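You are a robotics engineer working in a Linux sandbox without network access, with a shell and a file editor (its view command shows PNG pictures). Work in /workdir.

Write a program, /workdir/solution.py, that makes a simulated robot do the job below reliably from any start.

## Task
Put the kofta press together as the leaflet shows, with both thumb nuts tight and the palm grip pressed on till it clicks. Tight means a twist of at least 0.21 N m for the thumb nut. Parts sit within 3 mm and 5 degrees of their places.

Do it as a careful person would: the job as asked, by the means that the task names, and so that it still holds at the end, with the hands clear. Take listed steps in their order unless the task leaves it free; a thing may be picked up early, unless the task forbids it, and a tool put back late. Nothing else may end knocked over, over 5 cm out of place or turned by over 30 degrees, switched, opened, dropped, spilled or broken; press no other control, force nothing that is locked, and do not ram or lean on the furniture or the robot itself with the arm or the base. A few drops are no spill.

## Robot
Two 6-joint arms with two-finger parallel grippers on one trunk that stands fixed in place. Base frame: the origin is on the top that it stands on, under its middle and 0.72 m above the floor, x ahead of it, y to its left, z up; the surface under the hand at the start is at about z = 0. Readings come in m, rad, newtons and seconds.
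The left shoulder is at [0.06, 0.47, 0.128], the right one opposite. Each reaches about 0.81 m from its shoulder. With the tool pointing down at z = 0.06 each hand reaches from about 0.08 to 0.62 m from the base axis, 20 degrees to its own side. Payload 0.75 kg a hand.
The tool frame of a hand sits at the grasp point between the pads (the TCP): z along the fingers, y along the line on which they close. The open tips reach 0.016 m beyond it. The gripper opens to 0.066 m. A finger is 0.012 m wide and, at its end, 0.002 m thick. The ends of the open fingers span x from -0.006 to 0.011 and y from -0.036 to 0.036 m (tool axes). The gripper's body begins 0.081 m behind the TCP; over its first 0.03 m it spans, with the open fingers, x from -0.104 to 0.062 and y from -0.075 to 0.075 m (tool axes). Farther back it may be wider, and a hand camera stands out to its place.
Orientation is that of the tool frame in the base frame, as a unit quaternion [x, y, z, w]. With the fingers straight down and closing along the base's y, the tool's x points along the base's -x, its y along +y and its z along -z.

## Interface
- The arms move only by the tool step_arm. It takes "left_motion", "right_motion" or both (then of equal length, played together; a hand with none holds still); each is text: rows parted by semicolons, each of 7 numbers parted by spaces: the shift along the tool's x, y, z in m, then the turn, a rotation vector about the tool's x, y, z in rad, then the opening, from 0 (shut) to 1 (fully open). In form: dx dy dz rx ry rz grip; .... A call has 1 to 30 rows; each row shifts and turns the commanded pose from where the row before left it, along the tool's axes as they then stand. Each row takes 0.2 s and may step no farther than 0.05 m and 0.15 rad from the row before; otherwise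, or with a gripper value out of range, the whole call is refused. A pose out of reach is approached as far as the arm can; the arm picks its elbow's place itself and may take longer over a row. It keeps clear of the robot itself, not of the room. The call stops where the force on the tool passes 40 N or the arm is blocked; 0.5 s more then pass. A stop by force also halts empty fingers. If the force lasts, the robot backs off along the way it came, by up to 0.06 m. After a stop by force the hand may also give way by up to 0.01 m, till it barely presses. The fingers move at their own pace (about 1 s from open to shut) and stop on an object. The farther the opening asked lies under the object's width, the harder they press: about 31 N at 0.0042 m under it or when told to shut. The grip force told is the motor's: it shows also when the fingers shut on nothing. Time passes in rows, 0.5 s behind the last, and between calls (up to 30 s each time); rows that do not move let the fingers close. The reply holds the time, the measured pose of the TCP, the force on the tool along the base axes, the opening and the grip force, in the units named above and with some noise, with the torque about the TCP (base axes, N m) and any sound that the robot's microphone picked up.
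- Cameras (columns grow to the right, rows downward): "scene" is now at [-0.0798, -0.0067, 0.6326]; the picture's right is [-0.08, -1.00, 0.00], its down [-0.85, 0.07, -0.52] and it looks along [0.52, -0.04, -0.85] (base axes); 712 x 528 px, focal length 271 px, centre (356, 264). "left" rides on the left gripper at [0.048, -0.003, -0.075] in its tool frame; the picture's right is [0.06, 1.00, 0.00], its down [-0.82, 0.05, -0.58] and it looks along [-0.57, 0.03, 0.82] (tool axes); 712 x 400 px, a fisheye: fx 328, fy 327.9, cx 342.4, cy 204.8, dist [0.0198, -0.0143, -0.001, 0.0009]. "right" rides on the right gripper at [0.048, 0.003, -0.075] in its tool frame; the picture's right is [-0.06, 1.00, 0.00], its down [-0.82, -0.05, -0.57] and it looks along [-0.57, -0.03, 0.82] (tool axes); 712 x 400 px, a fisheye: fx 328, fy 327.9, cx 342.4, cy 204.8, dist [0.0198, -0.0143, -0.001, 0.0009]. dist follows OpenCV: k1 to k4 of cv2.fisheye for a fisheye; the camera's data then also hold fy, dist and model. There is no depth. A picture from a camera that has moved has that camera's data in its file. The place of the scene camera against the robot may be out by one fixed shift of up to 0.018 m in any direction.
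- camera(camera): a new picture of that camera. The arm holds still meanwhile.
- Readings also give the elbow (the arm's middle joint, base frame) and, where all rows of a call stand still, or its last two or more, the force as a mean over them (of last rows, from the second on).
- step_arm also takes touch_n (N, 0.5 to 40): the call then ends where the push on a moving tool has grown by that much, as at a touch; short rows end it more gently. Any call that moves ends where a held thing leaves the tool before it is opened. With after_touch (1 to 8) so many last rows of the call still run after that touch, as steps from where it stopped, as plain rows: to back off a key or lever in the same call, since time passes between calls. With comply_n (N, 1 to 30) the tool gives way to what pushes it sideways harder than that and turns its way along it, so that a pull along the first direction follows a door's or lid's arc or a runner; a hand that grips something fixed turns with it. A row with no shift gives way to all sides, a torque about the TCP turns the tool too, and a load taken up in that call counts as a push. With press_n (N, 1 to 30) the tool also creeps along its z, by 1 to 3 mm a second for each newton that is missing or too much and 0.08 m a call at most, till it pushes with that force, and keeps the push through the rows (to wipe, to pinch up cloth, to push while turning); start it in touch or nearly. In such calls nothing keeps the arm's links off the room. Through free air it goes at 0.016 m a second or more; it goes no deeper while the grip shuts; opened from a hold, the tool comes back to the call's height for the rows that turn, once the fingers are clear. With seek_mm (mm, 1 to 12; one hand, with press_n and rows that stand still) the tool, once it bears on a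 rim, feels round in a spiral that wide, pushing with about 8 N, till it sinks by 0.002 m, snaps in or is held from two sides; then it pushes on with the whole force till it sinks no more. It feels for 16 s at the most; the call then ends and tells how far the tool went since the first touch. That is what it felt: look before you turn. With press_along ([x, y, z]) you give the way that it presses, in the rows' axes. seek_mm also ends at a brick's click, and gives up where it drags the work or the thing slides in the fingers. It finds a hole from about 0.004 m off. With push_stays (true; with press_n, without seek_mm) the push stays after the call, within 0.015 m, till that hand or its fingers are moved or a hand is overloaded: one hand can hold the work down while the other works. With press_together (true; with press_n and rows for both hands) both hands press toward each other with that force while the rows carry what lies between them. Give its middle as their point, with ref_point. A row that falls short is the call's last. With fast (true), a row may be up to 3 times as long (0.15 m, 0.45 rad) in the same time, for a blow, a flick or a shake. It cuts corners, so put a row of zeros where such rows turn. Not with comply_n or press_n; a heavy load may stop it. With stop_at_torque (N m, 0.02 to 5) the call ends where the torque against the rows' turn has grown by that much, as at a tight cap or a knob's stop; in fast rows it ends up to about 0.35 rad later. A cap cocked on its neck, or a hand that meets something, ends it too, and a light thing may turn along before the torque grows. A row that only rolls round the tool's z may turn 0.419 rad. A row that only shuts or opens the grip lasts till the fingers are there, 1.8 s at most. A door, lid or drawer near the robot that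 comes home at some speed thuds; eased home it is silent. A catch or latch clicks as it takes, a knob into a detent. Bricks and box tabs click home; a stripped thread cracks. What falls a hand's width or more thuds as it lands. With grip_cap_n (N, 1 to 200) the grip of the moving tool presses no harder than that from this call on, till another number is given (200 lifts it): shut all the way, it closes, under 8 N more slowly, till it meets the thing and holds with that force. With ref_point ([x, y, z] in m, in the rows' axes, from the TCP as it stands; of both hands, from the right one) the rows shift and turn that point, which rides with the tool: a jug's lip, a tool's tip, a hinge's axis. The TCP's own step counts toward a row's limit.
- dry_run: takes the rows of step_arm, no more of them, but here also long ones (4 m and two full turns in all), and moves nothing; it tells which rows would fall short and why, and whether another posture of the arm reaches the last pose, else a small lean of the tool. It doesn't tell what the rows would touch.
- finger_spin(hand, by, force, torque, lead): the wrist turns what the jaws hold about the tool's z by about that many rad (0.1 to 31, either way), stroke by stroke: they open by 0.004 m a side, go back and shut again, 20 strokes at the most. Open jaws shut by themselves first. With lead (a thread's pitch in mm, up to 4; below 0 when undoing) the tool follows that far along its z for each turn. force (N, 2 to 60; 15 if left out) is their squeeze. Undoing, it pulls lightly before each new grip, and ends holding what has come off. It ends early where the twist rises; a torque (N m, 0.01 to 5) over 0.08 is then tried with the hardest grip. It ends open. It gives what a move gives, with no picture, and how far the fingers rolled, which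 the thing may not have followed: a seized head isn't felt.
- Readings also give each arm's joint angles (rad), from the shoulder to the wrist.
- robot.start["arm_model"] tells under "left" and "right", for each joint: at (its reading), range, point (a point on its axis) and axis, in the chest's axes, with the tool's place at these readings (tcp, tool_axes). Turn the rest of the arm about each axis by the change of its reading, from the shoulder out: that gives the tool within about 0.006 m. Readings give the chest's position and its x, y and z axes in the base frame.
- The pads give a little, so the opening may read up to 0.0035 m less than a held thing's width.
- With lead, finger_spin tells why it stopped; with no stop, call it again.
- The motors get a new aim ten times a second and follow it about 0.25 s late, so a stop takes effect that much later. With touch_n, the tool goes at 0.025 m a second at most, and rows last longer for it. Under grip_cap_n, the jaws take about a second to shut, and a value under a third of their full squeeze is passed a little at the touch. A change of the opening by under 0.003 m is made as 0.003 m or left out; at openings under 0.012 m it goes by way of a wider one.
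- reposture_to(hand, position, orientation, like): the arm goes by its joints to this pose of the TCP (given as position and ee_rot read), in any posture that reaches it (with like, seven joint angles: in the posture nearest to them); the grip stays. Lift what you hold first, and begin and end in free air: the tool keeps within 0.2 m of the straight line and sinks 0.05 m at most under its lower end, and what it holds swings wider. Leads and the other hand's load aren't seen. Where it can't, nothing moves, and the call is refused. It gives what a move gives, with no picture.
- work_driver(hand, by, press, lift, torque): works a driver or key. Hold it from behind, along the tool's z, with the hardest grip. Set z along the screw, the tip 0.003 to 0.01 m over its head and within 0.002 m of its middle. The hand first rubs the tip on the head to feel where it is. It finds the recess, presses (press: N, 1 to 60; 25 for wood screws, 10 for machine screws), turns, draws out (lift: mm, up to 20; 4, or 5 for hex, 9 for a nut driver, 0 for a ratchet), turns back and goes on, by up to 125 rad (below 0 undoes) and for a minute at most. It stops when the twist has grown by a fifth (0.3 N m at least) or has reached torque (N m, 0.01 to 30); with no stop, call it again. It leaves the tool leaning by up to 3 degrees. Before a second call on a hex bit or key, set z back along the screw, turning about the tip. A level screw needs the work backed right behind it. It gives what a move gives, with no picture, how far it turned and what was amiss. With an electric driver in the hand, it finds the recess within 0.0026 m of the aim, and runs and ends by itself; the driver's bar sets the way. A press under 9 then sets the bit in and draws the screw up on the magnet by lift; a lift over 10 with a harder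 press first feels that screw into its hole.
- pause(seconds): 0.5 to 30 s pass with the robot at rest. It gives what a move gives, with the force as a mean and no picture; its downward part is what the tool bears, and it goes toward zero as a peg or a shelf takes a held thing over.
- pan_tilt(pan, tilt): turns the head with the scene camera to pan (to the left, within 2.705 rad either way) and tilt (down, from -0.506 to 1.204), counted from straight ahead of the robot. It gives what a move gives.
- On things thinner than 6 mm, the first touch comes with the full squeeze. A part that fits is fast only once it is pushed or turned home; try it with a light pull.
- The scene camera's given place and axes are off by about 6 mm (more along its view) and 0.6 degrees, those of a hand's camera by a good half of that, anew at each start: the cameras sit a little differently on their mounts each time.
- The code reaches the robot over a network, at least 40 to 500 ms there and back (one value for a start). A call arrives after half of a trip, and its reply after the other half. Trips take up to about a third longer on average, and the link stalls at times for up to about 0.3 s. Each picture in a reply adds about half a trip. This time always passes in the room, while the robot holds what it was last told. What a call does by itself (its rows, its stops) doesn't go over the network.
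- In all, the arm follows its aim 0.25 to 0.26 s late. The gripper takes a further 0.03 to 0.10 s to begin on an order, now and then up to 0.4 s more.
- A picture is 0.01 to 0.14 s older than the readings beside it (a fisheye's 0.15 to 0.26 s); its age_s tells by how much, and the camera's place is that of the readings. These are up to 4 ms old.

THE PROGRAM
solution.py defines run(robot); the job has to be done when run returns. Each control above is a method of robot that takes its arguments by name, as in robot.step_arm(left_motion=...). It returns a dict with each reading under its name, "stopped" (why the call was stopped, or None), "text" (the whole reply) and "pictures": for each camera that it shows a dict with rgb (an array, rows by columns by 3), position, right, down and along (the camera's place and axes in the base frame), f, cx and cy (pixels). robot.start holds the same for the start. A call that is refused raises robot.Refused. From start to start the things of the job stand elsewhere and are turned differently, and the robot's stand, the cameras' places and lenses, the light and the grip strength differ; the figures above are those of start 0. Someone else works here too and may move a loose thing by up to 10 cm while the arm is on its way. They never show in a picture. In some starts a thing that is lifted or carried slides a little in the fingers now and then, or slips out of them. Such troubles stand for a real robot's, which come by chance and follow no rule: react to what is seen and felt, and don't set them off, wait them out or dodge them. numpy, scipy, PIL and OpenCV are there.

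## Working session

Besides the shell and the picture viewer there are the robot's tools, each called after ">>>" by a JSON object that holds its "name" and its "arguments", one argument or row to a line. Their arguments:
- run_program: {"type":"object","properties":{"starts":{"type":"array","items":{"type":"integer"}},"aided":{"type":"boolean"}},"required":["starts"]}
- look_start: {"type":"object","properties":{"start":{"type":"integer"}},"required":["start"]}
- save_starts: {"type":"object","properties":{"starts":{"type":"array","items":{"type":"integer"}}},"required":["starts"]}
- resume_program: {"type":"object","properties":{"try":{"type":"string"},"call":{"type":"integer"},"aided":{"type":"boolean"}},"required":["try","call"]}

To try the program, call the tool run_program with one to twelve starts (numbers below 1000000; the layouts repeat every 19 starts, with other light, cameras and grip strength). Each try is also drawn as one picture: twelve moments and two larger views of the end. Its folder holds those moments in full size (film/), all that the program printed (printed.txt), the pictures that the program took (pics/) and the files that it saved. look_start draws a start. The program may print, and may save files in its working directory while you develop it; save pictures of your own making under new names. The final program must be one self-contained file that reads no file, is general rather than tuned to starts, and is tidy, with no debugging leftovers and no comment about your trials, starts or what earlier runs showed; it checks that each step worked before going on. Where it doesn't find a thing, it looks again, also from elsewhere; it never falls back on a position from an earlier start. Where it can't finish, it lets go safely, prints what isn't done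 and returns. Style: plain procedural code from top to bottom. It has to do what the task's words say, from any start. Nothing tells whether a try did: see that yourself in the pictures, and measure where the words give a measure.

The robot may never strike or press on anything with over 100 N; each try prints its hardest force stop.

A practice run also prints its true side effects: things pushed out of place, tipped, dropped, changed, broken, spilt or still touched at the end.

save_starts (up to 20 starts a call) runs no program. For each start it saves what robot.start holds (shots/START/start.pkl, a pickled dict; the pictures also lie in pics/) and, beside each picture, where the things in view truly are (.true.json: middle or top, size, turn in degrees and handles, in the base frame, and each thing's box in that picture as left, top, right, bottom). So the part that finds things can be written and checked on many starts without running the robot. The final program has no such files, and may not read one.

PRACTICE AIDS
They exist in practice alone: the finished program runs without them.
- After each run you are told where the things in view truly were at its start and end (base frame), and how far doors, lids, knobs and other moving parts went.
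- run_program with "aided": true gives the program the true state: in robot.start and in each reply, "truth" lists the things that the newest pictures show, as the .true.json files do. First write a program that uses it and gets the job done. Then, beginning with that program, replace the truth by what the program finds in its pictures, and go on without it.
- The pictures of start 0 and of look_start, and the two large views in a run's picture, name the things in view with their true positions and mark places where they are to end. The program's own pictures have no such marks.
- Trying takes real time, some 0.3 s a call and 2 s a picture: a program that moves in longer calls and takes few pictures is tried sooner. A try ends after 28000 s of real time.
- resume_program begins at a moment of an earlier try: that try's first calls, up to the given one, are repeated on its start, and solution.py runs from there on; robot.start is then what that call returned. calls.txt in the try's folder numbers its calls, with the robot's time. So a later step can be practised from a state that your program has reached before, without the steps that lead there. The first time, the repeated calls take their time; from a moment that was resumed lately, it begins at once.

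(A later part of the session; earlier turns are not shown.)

```bash
cd /workdir && cat src/a_geometry.py src/b_shapes.py src/c_estimate.py
```

```text
"""Assembles the kofta press.

The program keeps one Gaussian estimate of the arms' errors, the cameras' mounts and the places of all
things, and sharpens it by fitting the things' edges in each picture. Every part is then picked, measured
in the hand, and set down along a path that was checked against that estimate.
"""
import itertools
import re
from types import SimpleNamespace

import cv2
import numpy as np
from scipy.spatial.transform import Rotation

MM = 0.001
DEG = np.pi / 180
UP = np.array([0.0, 0.0, 1.0])
SIDE = {"left": 1, "right": -1}
W = SimpleNamespace()  # all that is known about the robot and the table


class Trouble(Exception):
    """A step did not work out."""


# ---------------------------------------------------------------- poses (4 x 4 matrices)

def shift(x=0.0, y=0.0, z=0.0):
    T = np.eye(4)
    T[:3, 3] = x, y, z
    return T


def twist(v):
    """The pose with the shift v[:3] and the rotation vector v[3:]."""
    T = shift(*v[:3])
    T[:3, :3] = cv2.Rodrigues(np.array(v[3:], float))[0]
    return T


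def turn(axis, angle):
    i, j = {"x": (1, 2), "y": (2, 0), "z": (0, 1)}[axis]
    T = np.eye(4)
    T[i, i] = T[j, j] = np.cos(angle)
    T[j, i] = np.sin(angle)
    T[i, j] = -T[j, i]
    return T


def inverse(T):
    return np.linalg.inv(T)


def apply(T, points):
    return np.asarray(points, float) @ T[:3, :3].T + T[:3, 3]


def unit(v):
    return v / (np.linalg.norm(v, axis=-1, keepdims=True) + 1e-12)


def rotation_between(A, B):
    """The rotation vector, in the base frame, that turns pose A into pose B."""
    return Rotation.from_matrix(B[:3, :3] @ A[:3, :3].T).as_rotvec()


def moved(T, by, rotation=(0.0, 0.0, 0.0)):
    """T shifted, and turned about its own origin, along the axes of the base frame."""
    out = twist([0, 0, 0, *rotation]) @ T
    out[:3, 3] = T[:3, 3] + by
    return out


def blend(A, B, share):
    return moved(A, (B[:3, 3] - A[:3, 3]) * share, rotation_between(A, B) * share)


def heading(T):
    return np.arctan2(T[1, 0], T[0, 0])


def lean(T):
    return np.arccos(np.clip(T[2, 2], -1, 1))


def wrap(angle):
    return (angle + np.pi) % (2 * np.pi) - np.pi


def pointing(yaw, tilt=0.0):
    """A tool pointing down, its camera looking toward yaw, then tilted so that the fingers reach that way."""
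    return turn("z", yaw) @ turn("y", np.pi - tilt)


# ---------------------------------------------------------------- the things (sizes in mm)

ROD_X, ROD_TOP = 62 * MM, 193 * MM
ANY, RED = (0, 0, 0), (-0.8, 0.8, 0)  # how the colour changes across a piece's outline, going out


def lathe(profile, x=0.0, soft=(), telling=(), sides=1.0):
    """A turned piece: (radius, height) corners, up the outside and down the inside.

    The corners numbered in soft show in a picture only where they are part of the outline; those in telling count
    extra, for they tell which way up the piece is. sides is the worth of the straight outlines, low on polished steel.
    """
    profile = np.array(profile, float) * MM
    low, high = profile[:, 1].min(), profile[:, 1].max()
    return SimpleNamespace(profile=profile, centre=np.array([x * MM, 0, (low + high) / 2]), edge=ANY, sides=sides,
                           half=np.array([profile[:, 0].max()] * 2 + [(high - low) / 2]), soft=soft, telling=telling)


def tube(outer, inner, low, high, **more):
    return lathe([(outer, low), (outer, high), (inner, high), (inner, low)], **more)


def block(length, width, low, high, x=0.0, edge=ANY, ends=True):
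    return SimpleNamespace(profile=None, centre=np.array([x, 0, (low + high) / 2]) * MM, edge=edge, ends=ends,
                           half=np.array([length, width, high - low]) * MM / 2, sides=1.0)


def bar(ring, bore):
    """The cradle and the yoke: a ring with two arms that end in eyes for the rods."""
    def eye(outer, inner, x):
        return lathe([(outer, 0), (outer, 8), (inner + 1.15, 8), (inner, 6.85), (inner, 0)], x, soft=(1, 2))

    reach = np.sqrt(ring ** 2 - 10.4 ** 2)
    return [eye(ring, bore, 0)] + [piece for s in (-1, 1) for piece in (
        eye(13, 4.6, s * ROD_X / MM), block(54.2 - reach, 20.8, 0, 8, x=s * (54.2 + reach) / 2, ends=False))]


SHAPES = {
    "base": [block(179.2, 109.2, 3.4, 15.4, edge=RED), lathe([(31, 16), (31, 22), (28, 22), (26, 16)], soft=(0, 3))] + [
        piece for s in (-1, 1) for piece in (
            tube(3.95, 0, 16, 175, x=s * ROD_X / MM, soft=(0, 1), sides=0.15),
            tube(3.85, 0, 175, 193, x=s * ROD_X / MM, soft=(0, 1), sides=2))],
    "cup": [lathe([(23, 0), (25, 1.7), (25, 20), (22.15, 20), (22.15, 3), (0, 3), (0, 0)], soft=(0, 1, 4))],
    "sleeve": [lathe([(9.9, 0), (9.9, 50), (5.7, 50), (4.6, 48.9), (4.6, 0)], soft=(1, 3))],
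    "cradle": bar(31.5, 23.7),
    "nozzle": [lathe([(11.1, 0), (24.2, 25.6), (24.2, 28.1), (29.6, 28.1), (29.6, 44.1), (28.1, 44.1), (25.8, 38.7),
                      (25.8, 32), (18.5, 32), (6, 0)], soft=(1, 2, 6, 7, 9))],
    "barrel": [tube(25.5, 23.7, 0, 80, sides=0.4)],
    "piston": [lathe([(21.2, 0), (22.7, 2.3), (22.7, 15.4), (0, 15.4), (0, 0)], soft=(0, 1)),
               tube(5, 0, 15.4, 120, soft=(0,), sides=0.3),
               lathe([(3.5, 120), (3.5, 128.8), (2.2, 132), (0, 132), (0, 120)], soft=(0, 1))],
    "guide": [lathe([(20.7, 0), (23, 2), (23, 7), (28, 7), (28, 17), (5.3, 17), (5.3, 0)], soft=(0, 1, 2, 3))],
    "yoke": bar(18, 5.45),
    "nut": [lathe([(8, 0), (8, 4), (15.15, 4), (15.15, 14), (4, 14), (4, 1.6), (5.6, 0)], soft=(5, 6), telling=(1, 4, 5, 6))],
    "grip": [lathe([(10, 0), (18.1, 9), (19, 19.7), (15.9, 26), (0, 27), (0, 11), (3.6, 11), (3.6, 0)],
                   soft=(1, 2, 6), telling=(3, 7))],
    "board": [block(239, 89.6, 0, 11.6), tube(33, 24.4, 12, 44, x=-70.8)],
    "rest": [block(9.6, 155.6, 0, 15.8, x=s * 43) for s in (-1, 1)] + [block(76, 39.6, 0, 5.7, ends=False)],
    "leaflet": [block(2, 420, 0, 282)],
}


def piece_edges(piece, eye, gap):
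    """Points on the edges of a piece as seen from eye: tangents, outward ways, is outline, colour change, worth."""
    eye = eye - piece.centre * [1, 0, 0]
    lines = []

    def straight(a, b, out, outline):
        count = max(1, int(np.linalg.norm(b - a) / gap))
        points = a + (b - a) * ((np.arange(count) + 0.5) / count)[:, None]
        lines.append((points, unit(b - a), out, outline, piece.sides))

    if piece.profile is None:
        axes, centre = np.eye(3), piece.centre * UP
        for along in range(3 if piece.ends else 1):
            i, j = (along + 1) % 3, (along + 2) % 3
            for a, b in itertools.product((-1, 1), repeat=2):
                middle = centre + piece.half * (a * axes[i] + b * axes[j])
                outline = a * (eye - middle)[i] * b * (eye - middle)[j] < 0
                straight(middle - piece.half * axes[along], middle + piece.half * axes[along],
                         a * axes[i] + b * axes[j], outline)
    else:
        corners = piece.profile
        sides = np.roll(corners, -1, 0) - corners
        normals = unit(sides[:, ::-1] * [1, -1])
        for k, (r, z) in enumerate(corners):
            if r > 0:
                angle = np.linspace(0, 2 * np.pi, max(10, int(2 * np.pi * r / gap)), endpoint=False)
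                radial = np.stack([np.cos(angle), np.sin(angle), 0 * angle], 1)
                points = r * radial + z * UP
                a, b = (n[0] * radial + n[1] * UP for n in (normals[k - 1], normals[k]))
                outline = (a * (eye - points)).sum(1) * (b * (eye - points)).sum(1) < 0
                shows = outline | (k not in piece.soft)
                lines.append((points[shows], np.cross(UP, radial[shows]), (a + b)[shows], outline[shows],
                              3.0 if k in piece.telling else 1.0))
            if sides[k, 1] > 0:
                cosine = (r + sides[k, 0] * (eye[2] - z) / sides[k, 1]) / (np.hypot(*eye[:2]) + 1e-9)
                for s in (-1, 1) if abs(cosine) < 1 else ():
                    angle = np.arctan2(eye[1], eye[0]) + s * np.arccos(cosine)
                    radial = np.array([np.cos(angle), np.sin(angle), 0])
                    start = r * radial + z * UP
                    straight(start, start + sides[k, 0] * radial + sides[k, 1] * UP, radial, True)
    points = np.vstack([line[0] for line in lines]) + piece.centre * [1, 0, 0]
    tangents, outward = (np.vstack([np.broadcast_to(line[i], line[0].shape) for line in lines]) for i in (1, 2))
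    outline, worth = (np.concatenate([np.broadcast_to(line[i], len(line[0])) for line in lines]) for i in (3, 4))
    return points, tangents, outward, outline, np.outer(outline, piece.edge), worth * np.where(outline, 1, 0.4)


def piece_hides(piece, eye, points):
    """Which of the points a piece hides from the eye."""
    ray = eye - points
    first = 0.6 * MM / np.linalg.norm(ray, axis=1)
    with np.errstate(divide="ignore", invalid="ignore"):
        if piece.profile is None:
            a, b = ((piece.centre + s * (piece.half - 0.1 * MM) - points) / ray for s in (-1, 1))
            return np.maximum(np.minimum(a, b).max(1), first) < np.minimum(np.maximum(a, b).min(1), 1)
        p = points - piece.centre * [1, 0, 0]
        hidden = np.zeros(len(points), bool)
        for (r0, z0), (r1, z1) in zip(piece.profile, np.roll(piece.profile, -1, 0)):
            if z0 == z1:
                t = (z0 - p[:, 2]) / ray[:, 2]
                r = np.hypot(*(p[:, :2] + t[:, None] * ray[:, :2]).T)
                hidden |= (t > first) & (t < 1) & (r > min(r0, r1)) & (r < max(r0, r1) - 0.1 * MM)
            elif r0 + r1 > 0:
                slope = (r1 - r0) / (z1 - z0)
                r, dr = r0 - np.sign(z1 - z0) * 0.1 * MM + slope * (p[:, 2] - z0), slope * ray[:, 2]
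                a = (ray[:, :2] ** 2).sum(1) - dr ** 2
                b = (ray[:, :2] * p[:, :2]).sum(1) - r * dr
                root = np.sqrt(b * b - a * ((p[:, :2] ** 2).sum(1) - r ** 2))
                for t in ((-b - root) / a, (-b + root) / a):
                    z = p[:, 2] + t * ray[:, 2]
                    hidden |= (t > first) & (t < 1) & (z > min(z0, z1)) & (z < max(z0, z1))
    return hidden


def piece_distance(piece, points):
    """How far the points lie from the solid block or cylinder round a piece (below 0: inside)."""
    d = np.abs(points - piece.centre)
    if piece.profile is None:
        d -= piece.half
    else:
        d = np.stack([np.hypot(d[..., 0], d[..., 1]), d[..., 2]], -1) - piece.half[1:]
    return np.linalg.norm(np.maximum(d, 0), axis=-1) + np.minimum(d.max(-1), 0)


# ---------------------------------------------------------------- the arms

UPPER_ARM = np.array([0.05955, 0.0, 0.3])
FOREARM, HAND, FULL_OPENING = 0.3, 0.2, 0.0661
EASY_RANGE = np.array([[-2.9, 2.9], [-1.68, 1.09], [0.5, 2.7], [-2.9, 2.9], [0.25, 2.06], [-2.9, 2.9]])


def shoulder(hand):
    return np.array([0.06, 0.47 * SIDE[hand], 0.128])


def links(hand, q):
    """The poses of the elbow, the wrist and the tool at the joint angles q."""
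    s = -SIDE[hand]
    elbow = shift(*shoulder(hand)) @ turn("z", s * q[0]) @ turn("y", q[1]) @ shift(*UPPER_ARM)
    wrist = elbow @ turn("y", q[2] - np.pi / 2) @ shift(FOREARM) @ turn("x", s * q[3])
    return elbow, wrist, wrist @ turn("y", q[4]) @ turn("x", s * q[5]) @ shift(HAND) @ turn("y", np.pi / 2)


def joints(hand, T):
    """The joint angles that give the tool pose T, or that stretch the arm toward it."""
    wrist = T[:3, 3] - HAND * T[:3, 2] - shoulder(hand)
    upper = np.linalg.norm(UPPER_ARM)
    d = min(max(np.linalg.norm(wrist), 0.02), upper + FOREARM - 1e-9)
    yaw = np.arctan2(wrist[1], wrist[0])
    rise = np.arctan2(wrist[2], np.hypot(*wrist[:2])) + np.arccos((upper ** 2 + d ** 2 - FOREARM ** 2) / (2 * upper * d))
    pitch = np.pi - np.arccos((upper ** 2 + FOREARM ** 2 - d ** 2) / (2 * upper * FOREARM)) - rise
    q1 = np.arctan2(UPPER_ARM[2], UPPER_ARM[0]) - rise
    M = (turn("z", yaw) @ turn("y", pitch)).T @ T @ turn("y", -np.pi / 2)
    s = -SIDE[hand]
    return np.array([s * yaw, q1, pitch - q1 + np.pi / 2, s * np.arctan2(M[1, 0], -M[2, 0]),
                     np.arccos(np.clip(M[0, 0], -1, 1)), s * np.arctan2(M[0, 1], M[0, 2])])


def nominal_mount(hand):
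    s = SIDE[hand]
    along = unit(np.array([-0.5735, 0.0345 * s, 0.8185]))
    down = unit(np.cross(along, [0.06 * s, 0.998, 0]))
    T = shift(0.048, -0.003 * s, -0.0745)
    T[:3, :3] = np.stack([np.cross(down, along), down, along], 1)
    return T


# ---------------------------------------------------------------- the estimate

ARM_SPREAD = np.r_[[0.025, 0.015, 0.015, 0.05, 0.05, 0.07], [6 * MM] * 3, 0.006, 0.006, 0.01, 0.01]
MOUNT_SPREAD = np.r_[[3 * MM] * 3, [0.25 * DEG] * 3]
WOBBLE_SPREAD = np.r_[[0.8 * MM] * 3, [0.15 * DEG] * 3]


def new_unknown(name, spread):
    """Starts the named errors afresh at zero, with the given spread."""
    if name not in W.slot:
        W.slot[name] = np.arange(len(spread)) + len(W.x)
        W.x, W.P = np.pad(W.x, (0, len(spread))), np.pad(W.P, (0, len(spread)))
    i = W.slot[name]
    W.x[i], W.P[i], W.P[:, i] = 0, 0, 0
    W.P[i, i] = np.square(spread)


def index_of(unknowns):
    return np.unique(np.concatenate([W.slot[name] for name in unknowns]))


def loosen(name, spread):
    i = W.slot[name]
    W.P[i, i] += np.square(spread)


def true_tool(hand, q, x):
    """Where the tool truly is while the motors read q: offsets in the joints, sag, and a local wobble."""
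    e = x[W.slot[hand]]
    elbow, wrist, tool = links(hand, q)
    outward = elbow[:3, 1][[1, 0]] * [1, -1]
    levers = [(tool[:2, 3] - point[:2]) @ outward / 0.4 for point in (shoulder(hand), elbow[:3, 3])]
    droop = np.cross(tool[:3, 2], -UP)
    sag = np.r_[0, levers, droop @ wrist[:3, 0], droop @ wrist[:3, 1], 0] * np.r_[0, e[9:], 0]
    wobble = x[W.slot[hand + " wobble"]]
    return moved(links(hand, q + e[:6] + sag)[2], e[6:9] + wobble[:3], wobble[3:])


def tool_pose(hand):
    return true_tool(hand, joints(hand, W.arm[hand].read), W.x)


def as_read(hand, T):
    """The pose that the motors have to read for the tool to be truly at T."""
    guess = T
    for _ in range(4):
        q = joints(hand, guess)
        true = true_tool(hand, q, W.x)
        guess = moved(links(hand, q)[2], T[:3, 3] - true[:3, 3], rotation_between(true, T))
    return guess


def put(name, T, spread, holder=None, pivot=0.0):
    """Notes that a thing is at T: in the base frame, in a hand, or on another thing.

    Its spread counts at the height pivot on its axis.
    """
    W.things[name] = SimpleNamespace(kind=name.split()[0], anchor=T, holder=holder)
    new_unknown(name, np.zeros(6))
    lever = np.eye(6)
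    lever[:3, 3:] = np.cross(np.eye(3), -pivot * T[:3, 2]).T
    W.P[np.ix_(W.slot[name], W.slot[name])] = lever @ np.diag(np.square(spread)) @ lever.T


def spread_of(across, height, tip, spin):
    """A spread of poses, from millimetres and degrees."""
    return np.array([across * MM, across * MM, height * MM, tip * DEG, tip * DEG, spin * DEG])


def local_pose(name, x):
    error = x[W.slot[name]]
    return moved(W.things[name].anchor, error[:3], error[3:6])


def pose_of(name, x=None):
    x = W.x if x is None else x
    holder = W.things[name].holder
    if holder in SIDE:
        return true_tool(holder, joints(holder, W.arm[holder].read), x) @ local_pose(name, x)
    return pose_of(holder, x) @ local_pose(name, x) if holder else local_pose(name, x)


def unknowns_of(name):
    """The names of all errors that bear on the pose of a thing, a hand or a camera."""
    if name in SIDE:
        return [name, name + " wobble", name + " mount"]
    holder = W.things[name].holder if name in W.things else None
    return [name] + (unknowns_of(holder) if holder else [])
```

```bash
cd /workdir && cat src/d_vision.py src/e_motion.py
```

```text
# ---------------------------------------------------------------- pictures

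FINGER_EDGES = np.array([[(-21.24, 5.58, -40), (-0.93, -0.05, 16)], [(-0.93, -0.05, 16), (8.91, -0.05, 16)],
                         [(8.91, 2.2, 16), (18.23, 21.53, -30)]]) * MM


def picture(camera):
    return make_view(camera, W.robot.camera(camera=camera)["pictures"][camera])


def make_view(camera, shot):
    reported = np.eye(4)
    reported[:3] = np.stack([shot[key] for key in ("right", "down", "along", "position")], 1)
    image = cv2.GaussianBlur(shot["rgb"].astype(np.float32), (0, 0), 0.7)
    grey = image.mean(2)
    gain = 100 / (cv2.GaussianBlur(grey, (0, 0), 5)[..., None] + 30)
    vivid = 2 * image - grey[..., None]  # shadows change the brightness, outlines change the hue too
    view = SimpleNamespace(
        camera=camera, reported=reported, image=image, dist=shot.get("dist"),
        focal=np.array([shot["f"], shot.get("fy", shot["f"])]), centre=np.array([shot["cx"], shot["cy"]]),
        slopes=[cv2.Sobel(vivid, cv2.CV_32F, *way, scale=1 / 8) * gain for way in ((1, 0), (0, 1))])
    lit = cv2.morphologyEx((image.max(2) > 8).astype(np.uint8), cv2.MORPH_CLOSE, np.ones((25, 25)))
    view.lit = view.free = cv2.erode(lit, np.ones((9, 9)), borderValue=0)
    if camera in SIDE:
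        arm, read = W.arm[camera], reported @ inverse(nominal_mount(camera))
        arm.bias += 0.3 * (arm.read[:3, 3] - read[:3, 3]).clip(-2 * MM, 2 * MM)
        arm.read = read
    mask_robot(view)
    if camera in SIDE:
        mask_fingers(view)
    return view


def mount_pose(hand, x):
    error = x[W.slot[hand + " mount"]]
    return moved(nominal_mount(hand), error[:3], error[3:])


def eye_pose(view, x):
    if view.camera == "scene":
        error = x[W.slot["scene"]]
        return moved(view.reported, error[:3], error[3:])
    return true_tool(view.camera, joints(view.camera, W.arm[view.camera].read), x) @ mount_pose(view.camera, x)


def bend(view, angle):
    return 1 + sum(k * angle ** (2 * i + 2) for i, k in enumerate(view.dist))


def project(view, points):
    """The pixels of points that are given in the camera's frame."""
    if view.dist is None:
        scale = 1 / np.maximum(points[..., 2], 0.01)
    else:
        off_axis = np.hypot(points[..., 0], points[..., 1]) + 1e-12
        angle = np.minimum(np.arctan2(off_axis, points[..., 2]), 1.5)
        scale = angle * bend(view, angle) / off_axis
    return points[..., :2] * scale[..., None] * view.focal + view.centre


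def look_up(layer, pixels):
    """The values of a picture's layer at pixels, 0 outside it."""
    u, v = np.moveaxis(np.rint(pixels).astype(int), -1, 0)
    return layer[v.clip(0, layer.shape[0] - 1), u.clip(0, layer.shape[1] - 1)] * (
        (u >= 0) & (v >= 0) & (u < layer.shape[1]) & (v < layer.shape[0]))


def finger_edges(hand, side):
    return (FINGER_EDGES + [0, W.arm[hand].opening / 2, 0]) * [1, side, 1]


def mask_robot(view):
    """Blanks out the head's pole, the arms' feet, and the arms that don't carry the camera."""
    balls = [POLE_BALLS] + [carried(FOOT_BALLS, shift(*shoulder(hand)[:2])) for hand in SIDE]
    for hand in SIDE.keys() - {view.camera}:
        q = joints(hand, tool_pose(hand))
        upper_arm = np.c_[np.linspace(shoulder(hand), links(hand, q)[0][:3, 3], 8), np.full(8, 0.045)]
        balls += [upper_arm, arm_balls(hand, q, hand_balls(W.arm[hand].opening)) + [0, 0, 0, 10 * MM]]
    balls = carried(np.vstack(balls), inverse(eye_pose(view, W.x)))
    around = np.array([(np.cos(angle), np.sin(angle), 0) for angle in np.arange(12) * np.pi / 6])
    for *centre, radius in balls[balls[:, 2] > 0.1]:
        ray = unit(np.array(centre))
        cv2.fillConvexPoly(view.lit, np.rint(project(view, centre + radius * unit(np.cross(around, ray)))).astype(int), 0)


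def mask_fingers(view):
    cover = np.zeros_like(view.lit)
    to_eye = inverse(mount_pose(view.camera, W.x))
    for side in (-1, 1):
        edges = finger_edges(view.camera, side)
        edges[0, 0] += 0.35 * (edges[0, 0] - edges[0, 1])
        outline = project(view, apply(to_eye, np.vstack([np.linspace(a, b, 8) for a, b in edges])))
        far = view.centre[0] + 500 * side
        outline = np.vstack([outline, (far, outline[-1, 1] - 40), (far, 600), (outline[0, 0], 600)])
        cv2.fillPoly(cover, [np.rint(outline).astype(np.int32)], 1)
    view.free = view.lit & ~cv2.dilate(cover, np.ones((9, 9)))


def hidden(eye, points, things):
    """Which of the points are hidden from the eye by the things (pose, pieces)."""
    out = np.zeros(len(points), bool)
    rays = unit(points - eye)
    for T, pieces in things:
        to_thing = inverse(T)
        for piece in pieces:
            centre = apply(T, piece.centre) - eye
            near = ~out & (centre @ centre - (rays @ centre) ** 2 < piece.half @ piece.half)
            if near.any():
                out[near] = piece_hides(piece, apply(to_thing, eye), apply(to_thing, points[near]))
    return out


def solids(without=()):
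    """The poses and pieces of all things but the named ones."""
    return [(pose_of(name), SHAPES[thing.kind]) for name, thing in W.things.items() if name not in without]


def thing_edges(view, kind, T, others=()):
    """The edges of a thing at T that the camera sees, as piece_edges gives them."""
    E = eye_pose(view, W.x)
    eye = apply(inverse(T), E[:3, 3])
    parts = [piece_edges(piece, eye, min(4 * MM, 4 * np.linalg.norm(eye - piece.centre) / view.focal[0]))
             for piece in SHAPES[kind]]
    edges = [np.concatenate(column) for column in zip(*parts)]
    seen = look_up(view.free, project(view, apply(inverse(E) @ T, edges[0]))) > 0
    for piece in SHAPES[kind]:
        seen[seen] = ~piece_hides(piece, eye, edges[0][seen])
    seen[seen] = ~hidden(E[:3, 3], apply(T, edges[0][seen]), others)
    return [column[seen] for column in edges]


def project_edges(view, M, edges):
    """Pixels, outward normals and pixel shifts per shift and turn, of the edges of a thing at M before the camera."""
    points = apply(M, edges[0])
    pixels = project(view, points)
    slope = np.stack([project(view, points + 1e-6 * axis) - pixels for axis in np.eye(3)], -1) / 1e-6
    tangent, outward = (np.einsum("nij,nj->ni", slope, edges[i] @ M[:3, :3].T) for i in (1, 2))
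    normals = unit(tangent[:, ::-1] * [1, -1])
    normals[(normals * outward).sum(1) < 0] *= -1
    return pixels, normals, np.concatenate([slope, np.cross((points - M[:3, 3])[:, None], slope)], -1)


def edge_strength(gx, gy, normal, colour):
    """How much the colour changes across a line rather than along it: in the given way, or in any."""
    across, along = gx * normal[..., :1] + gy * normal[..., 1:], gy * normal[..., :1] - gx * normal[..., 1:]
    plain = np.sqrt((across ** 2).sum(-1)) - np.sqrt((along ** 2).sum(-1))
    return np.where(colour.any(-1), (across * colour).sum(-1) - np.abs((along * colour).sum(-1)), plain).clip(0)


def saturate(strength):
    return strength ** 2 / (strength ** 2 + 16)


def match_edges(view, pixels, normals, colours, reach):
    """For each edge point the way along its normal to the likeliest edge in the picture, and a weight."""
    steps = np.arange(-2.5 * np.max(reach) - 1, 2.5 * np.max(reach) + 1.1, 0.5)
    spots = (pixels[:, None] + steps[:, None] * normals[:, None]).astype(np.float32)
    gx, gy = (cv2.remap(layer, spots, None, cv2.INTER_CUBIC) for layer in view.slopes)
    strength = edge_strength(gx, gy, normals[:, None], colours[:, None])
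    before, here, after = strength[:, :-2], strength[:, 1:-1], strength[:, 2:]
    offset = steps[1:-1] + 0.25 * (after - before) / np.maximum(2 * here - before - after, 1e-6)
    weight = saturate(here) * (here > before) * (here >= after)
    nearness = np.exp(-0.5 * (steps[1:-1] / np.reshape(reach, (-1, 1))) ** 2)
    best = np.arange(len(pixels)), (weight * here ** 0.3 * nearness).argmax(1)
    return np.where(weight[best] > 0, offset[best], 0), weight[best]


def coarse_search(view, M, edges, spread):
    """The shift and turn of M, within the covariance spread, that lays the most edges on those of the picture."""
    edges = [column[::1 + len(column) // 160] for column in edges]
    pixels, normals, slope = project_edges(view, M, edges)
    values, vectors = np.linalg.eigh(spread)
    root = vectors * np.sqrt(values.clip(0))
    _, effect, modes = np.linalg.svd(np.einsum("ni,nij->nj", normals, slope) @ root, full_matrices=False)
    effect, modes = effect[:3] / np.sqrt(len(pixels)), modes[:3] @ root.T
    step = max(1.0, effect[0] / 6)
    grid = np.array(list(itertools.product(*(
        np.arange(-int(3.5 * e / step), int(3.5 * e / step) + 1) * step / max(e, 1e-9) for e in effect))))
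    grid = grid[(grid ** 2).sum(1) < 13]
    bins = np.rint(np.arctan2(normals[:, 1], normals[:, 0]) / (np.pi / 8)) % np.where(edges[4].any(1), 16, 8)
    keys, groups = np.unique(np.c_[bins, edges[4]], axis=0, return_inverse=True)
    score = np.zeros(len(grid))
    for k, key in enumerate(keys):
        chosen = groups.ravel() == k
        spots = pixels[chosen, None] + np.einsum("nij,gj->ngi", slope[chosen], grid @ modes)
        low = (spots.min((0, 1)).astype(int) - 6).clip(0, np.array(view.lit.shape[::-1]) - 2)
        high = np.maximum(spots.max((0, 1)).astype(int) + 7, low + 2)
        gx, gy = (layer[low[1]:high[1], low[0]:high[0]] for layer in view.slopes)
        normal = np.array([np.cos(key[0] * np.pi / 8), np.sin(key[0] * np.pi / 8)])
        layer = saturate(0.6 * edge_strength(gx, gy, normal, key[1:]))
        score += edges[5][chosen] @ look_up(cv2.dilate(layer, np.ones((2 * int(step / 1.5) + 1,) * 2)), spots - low)
    return grid[np.argmax(score / edges[5].sum() - 0.008 * (grid ** 2).sum(1))] @ modes, step


def linearise(relative, x, index):
    """A pose that depends on the unknowns, and how it shifts and turns with them."""
    M, slope = relative(x), np.zeros((6, len(x)))
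    for i in index:
        nudged = x.copy()
        nudged[i] += 1e-6
        N = relative(nudged)
        spin = N[:3, :3] @ M[:3, :3].T
        slope[:, i] = np.r_[N[:3, 3] - M[:3, 3], spin[2, 1], spin[0, 2], spin[1, 0]] / 1e-6
    return M, slope


def fit(view, unknowns, relative, find_edges, need):
    """Sharpens the estimate by laying edges on the picture, if the share need of them is found there.

    relative(x) is the pose before the camera of what has the edges. Returns the share found, None if out of sight.
    """
    index, prior, edges = index_of(unknowns), W.x, find_edges()
    if len(edges[0]) < 20:
        return None
    M, G = linearise(relative, prior, index)
    spread = G @ W.P @ G.T + 1e-14 * np.eye(6)
    jump, step = coarse_search(view, M, edges, spread)
    W.x, share = prior + W.P @ G.T @ np.linalg.solve(spread, jump), 0.0
    left = np.zeros((6, 6))
    for least in ([3 * step, 2 * step, 1.5 + step / 2] if step > 1.2 else []) + [2.5, 1.8, 1.2]:
        M, G = linearise(relative, W.x, index)
        edges = find_edges()
        if len(edges[0]) < 20:
            share = 0.0
            break
        pixels, normals, slope = project_edges(view, M, edges)
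        J = np.c_[np.einsum("ni,nij->nj", normals, slope), edges[3]]  # the last unknown swells the outline
        reach = np.sqrt(least ** 2 + (4 * (J[:, :6] @ left * J[:, :6]).sum(1)).clip(0, 16))
        offset, weight = match_edges(view, pixels, normals, edges[4], reach)
        start, miss = G @ (W.x - prior), offset
        for _ in range(3):
            trust = edges[5] * weight / (1 + (miss / (0.6 * reach)) ** 2) ** 2 / max(1, edges[5].sum() / 30) / 0.5 ** 2
            H, b = J.T @ (J * trust[:, None]), J.T @ (trust * offset)
            swell = H[6] / (H[6, 6] + 1 / 0.3 ** 2)
            swelling = b[6] / (H[6, 6] + 1 / 0.3 ** 2)
            H, b = (H - np.outer(H[6], swell))[:6, :6], (b - swell * b[6])[:6]
            gain = W.P @ G.T @ inverse(np.eye(6) + H @ G @ W.P @ G.T)
            W.x = prior + gain @ (b + H @ start)
            change = G @ (W.x - prior) - start
            miss = offset - J @ np.r_[change, swelling - swell[:6] @ change]
        left = spread - G @ gain @ H @ spread
        share = np.average(weight * (np.abs(miss) < 1.3), weights=edges[5])
    if share < need:
        W.x = prior
    else:
        W.P = W.P - gain @ H @ G @ W.P
        W.P = (W.P + W.P.T) / 2
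    return share


def fit_thing(view, name, need=0.45):
    others = solids([name])
    return fit(view, unknowns_of(view.camera) + unknowns_of(name),
               lambda x: inverse(eye_pose(view, x)) @ pose_of(name, x),
               lambda: thing_edges(view, W.things[name].kind, pose_of(name), others), need)


def tie_to(view, name):
    """Lets a thing that was just made out share the errors of the camera that saw it."""
    T = pose_of(name)
    seen = inverse(eye_pose(view, W.x)) @ T

    def on_its_floor(x):
        eye = eye_pose(view, x)
        way, ray = (eye @ seen - T)[:3, 3], (eye @ seen - eye)[:3, 3]
        return moved(T, way - ray * way[2] / ray[2], rotation_between(T, eye @ seen) * UP)

    sharing = np.eye(len(W.x))
    sharing[W.slot[name]] += linearise(on_its_floor, W.x, index_of(unknowns_of(view.camera)))[1]
    W.P = sharing @ W.P @ sharing.T


def best_fit(view, name, guesses, need=0.45, enough=0.85, fitter=fit_thing):
    """Fits a thing from each guess and keeps the best fit, if it is good enough. Returns its share of edges found.

    A guess is a handicap, and the arguments of put or else a spread that is added to that of the present estimate.
    """
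    before = W.x, W.P, W.things, W.slot
    best = -np.inf, 0.0, before
    for handicap, guess in guesses:
        if best[0] < enough - handicap:
            W.x, W.P, W.things, W.slot = (part.copy() for part in before)
            if isinstance(guess, tuple):
                put(name, *guess)
                if W.things[name].holder is None:
                    tie_to(view, name)
            else:
                loosen(name, guess)
            share = fitter(view, name, need) or 0.0
            if share - handicap > max(best[0], need):
                best = share - handicap, share, (W.x, W.P, W.things, W.slot)
    W.x, W.P, W.things, W.slot = best[2]
    return best[1]


def fit_near_things(view):
    """Fits those things that are large in the picture."""
    eye = eye_pose(view, W.x)[:3, 3]
    sizes = {name: SHAPES[thing.kind][0].half.max() / np.linalg.norm(pose_of(name)[:3, 3] - eye)
             for name, thing in W.things.items() if name not in ("base", "leaflet")}
    for name in sorted(sizes, key=sizes.get, reverse=True):
        if sizes[name] > 0.06:
            fit_thing(view, name, 0.62)


def fit_fingers(view):
    """Measures how the camera sits on the hand."""
    hand, parts = view.camera, []
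    for side in (-1, 1):
        for (a, b), count, out in zip(finger_edges(hand, side), (40, 8, 40), ((0, -1, 0), (0, -1, 0), (1, 0, 0))):
            for share in np.linspace(0.15, 0.85, count):
                parts.append((a + share * (b - a), unit(b - a), np.multiply(out, [1, side, 1]), True, (0, 1, 0), 1.0))
    edges = [np.array(column) for column in zip(*parts)]
    share = fit(view, [hand + " mount"], lambda x: inverse(mount_pose(hand, x)), lambda: edges, 0.7)
    mask_fingers(view)
    return share >= 0.7


# ---------------------------------------------------------------- moving

FRICTION = np.array([2.5, 10.5, 5, 2, 2.5, 2.5]) / 1000  # how far each joint trails its aim, in rad


def start_estimate():
    W.x, W.P, W.slot, W.things = np.zeros(0), np.zeros((0, 0)), {}, {}
    W.fitted = []  # the parts that sit in the press for good
    W.unknown_height = ROD_TOP  # how high the things that haven't been made out yet may stand
    new_unknown("scene", np.r_[[12 * MM] * 3, [0.7 * DEG] * 3])
    for hand in SIDE:
        new_unknown(hand, ARM_SPREAD)
        new_unknown(hand + " wobble", WOBBLE_SPREAD)
        new_unknown(hand + " mount", MOUNT_SPREAD)


def begin(robot):
    W.robot, W.clicked, W.failed = robot, False, []
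    W.arm = {hand: SimpleNamespace(read=None, bias=np.zeros(3), trim=np.zeros(6), grip=FULL_OPENING, held=None)
             for hand in SIDE}
    start_estimate()
    note(robot.start)
    for hand, arm in W.arm.items():
        arm.aim, arm.goal = arm.read, joints(hand, arm.read)


def note(reply):
    """Takes in the readings of a reply. An arm's wobble is forgotten bit by bit as it moves."""
    for hand, arm in W.arm.items():
        read = shift(*(reply[hand + "_position"] - arm.bias))
        read[:3, :3] = Rotation.from_quat(reply[hand + "_ee_rot"]).as_matrix()
        if arm.read is not None:
            way = np.linalg.norm(read[:3, 3] - arm.read[:3, 3]) + 0.15 * np.linalg.norm(rotation_between(arm.read, read))
            keep, i = np.exp(-way / 0.25), W.slot[hand + " wobble"]
            W.x[i] *= keep
            W.P[i] *= keep
            W.P[:, i] *= keep
            loosen(hand + " wobble", WOBBLE_SPREAD * np.sqrt(1 - keep ** 2))
        arm.read, arm.opening = read, reply[hand + "_grip_width"]
        arm.force, arm.squeeze = np.array(reply[hand + "_force"]), reply[hand + "_grasp_force"]
        arm.twist = reply[hand + "_torque"][2]
    W.clicked |= bool(re.search("heard:.*(snap|click)", reply["text"]))
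    return reply


def send(hand, aims, pace=0.035, swing=0.13, rest=1, **options):
    """Leads the aim of a hand through the given poses, then lets it rest. Returns why it was stopped, or None."""
    arm, poses = W.arm[hand], []
    for start, aim in zip([arm.aim] + aims, aims):
        spin = rotation_between(start, aim)
        way = max(np.linalg.norm(aim[:3, 3] - start[:3, 3]) / pace, np.linalg.norm(spin) / swing)
        count = max(1, int(np.ceil(way)))
        poses += [blend(start, aim, (k + 1) / count) for k in range(count)]
    poses += (poses[-1:] or [arm.aim]) * rest
    for first in range(0, len(poses), 30):
        rows = []
        for pose in poses[first:first + 30]:
            step = inverse(arm.aim) @ pose
            row = [*step[:3, 3], *rotation_between(np.eye(4), step), min(1.0, arm.grip / FULL_OPENING)]
            rows.append(" ".join(f"{value:.6f}" for value in row))
            arm.aim = pose
        reply = note(W.robot.step_arm(**{hand + "_motion": "; ".join(rows)}, **options))
        if reply["stopped"] or "out of reach" in reply["text"]:
            arm.aim, arm.goal = arm.read, joints(hand, arm.read)
            return reply["stopped"] or "out of reach"
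    return None


def set_grip(hand, opening, squeeze=200):
    W.arm[hand].grip = opening
    send(hand, [], rest=2, grip_cap_n=squeeze)


def roll(hand, angle, swing=0.35, **options):
    """Rolls the tool about its own axis, clockwise as the wrist sees it."""
    arm = W.arm[hand]
    stopped = send(hand, [arm.aim @ turn("z", angle * k / 3) for k in (1, 2, 3)], swing=swing, **options)
    arm.goal = joints(hand, arm.read)
    return stopped


def miss_of(hand, goal):
    """The shift and turn that the tool lacks to be at goal."""
    T = tool_pose(hand)
    return np.r_[goal[:3, 3] - T[:3, 3], rotation_between(T, goal)]


def steer(hand, goal, pace=0.01, learn=0.45, **options):
    """Moves the tool straight to a true pose and returns the miss.

    Each joint is aimed past its goal by its friction, and by a trim that is learnt from the misses in free air.
    """
    arm = W.arm[hand]
    start, end = arm.goal if not learn else joints(hand, arm.read), joints(hand, as_read(hand, goal))
    lead = arm.trim + FRICTION * np.clip((end - start) / 0.002, -1, 1)
    first = blend(links(hand, start + lead)[2], links(hand, end + lead)[2], 0.1)
    is_long = np.linalg.norm(first[:3, 3] - links(hand, end + lead)[2][:3, 3]) > pace
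    stopped = send(hand, [first] * int(is_long) + [links(hand, end + lead)[2]], pace, **options)
    if stopped:
        raise Trouble(f"the {hand} arm was stopped: {stopped}")
    arm.goal = end
    arm.trim = (arm.trim + learn * (end - joints(hand, arm.read)).clip(-0.012, 0.012)).clip(-0.03, 0.03)
    return miss_of(hand, goal)


def relax(hand):
    """Aims the arm at where it is, so that it presses on nothing."""
    arm = W.arm[hand]
    arm.goal = joints(hand, arm.read)
    send(hand, [links(hand, arm.goal + arm.trim)[2]], rest=0)
```

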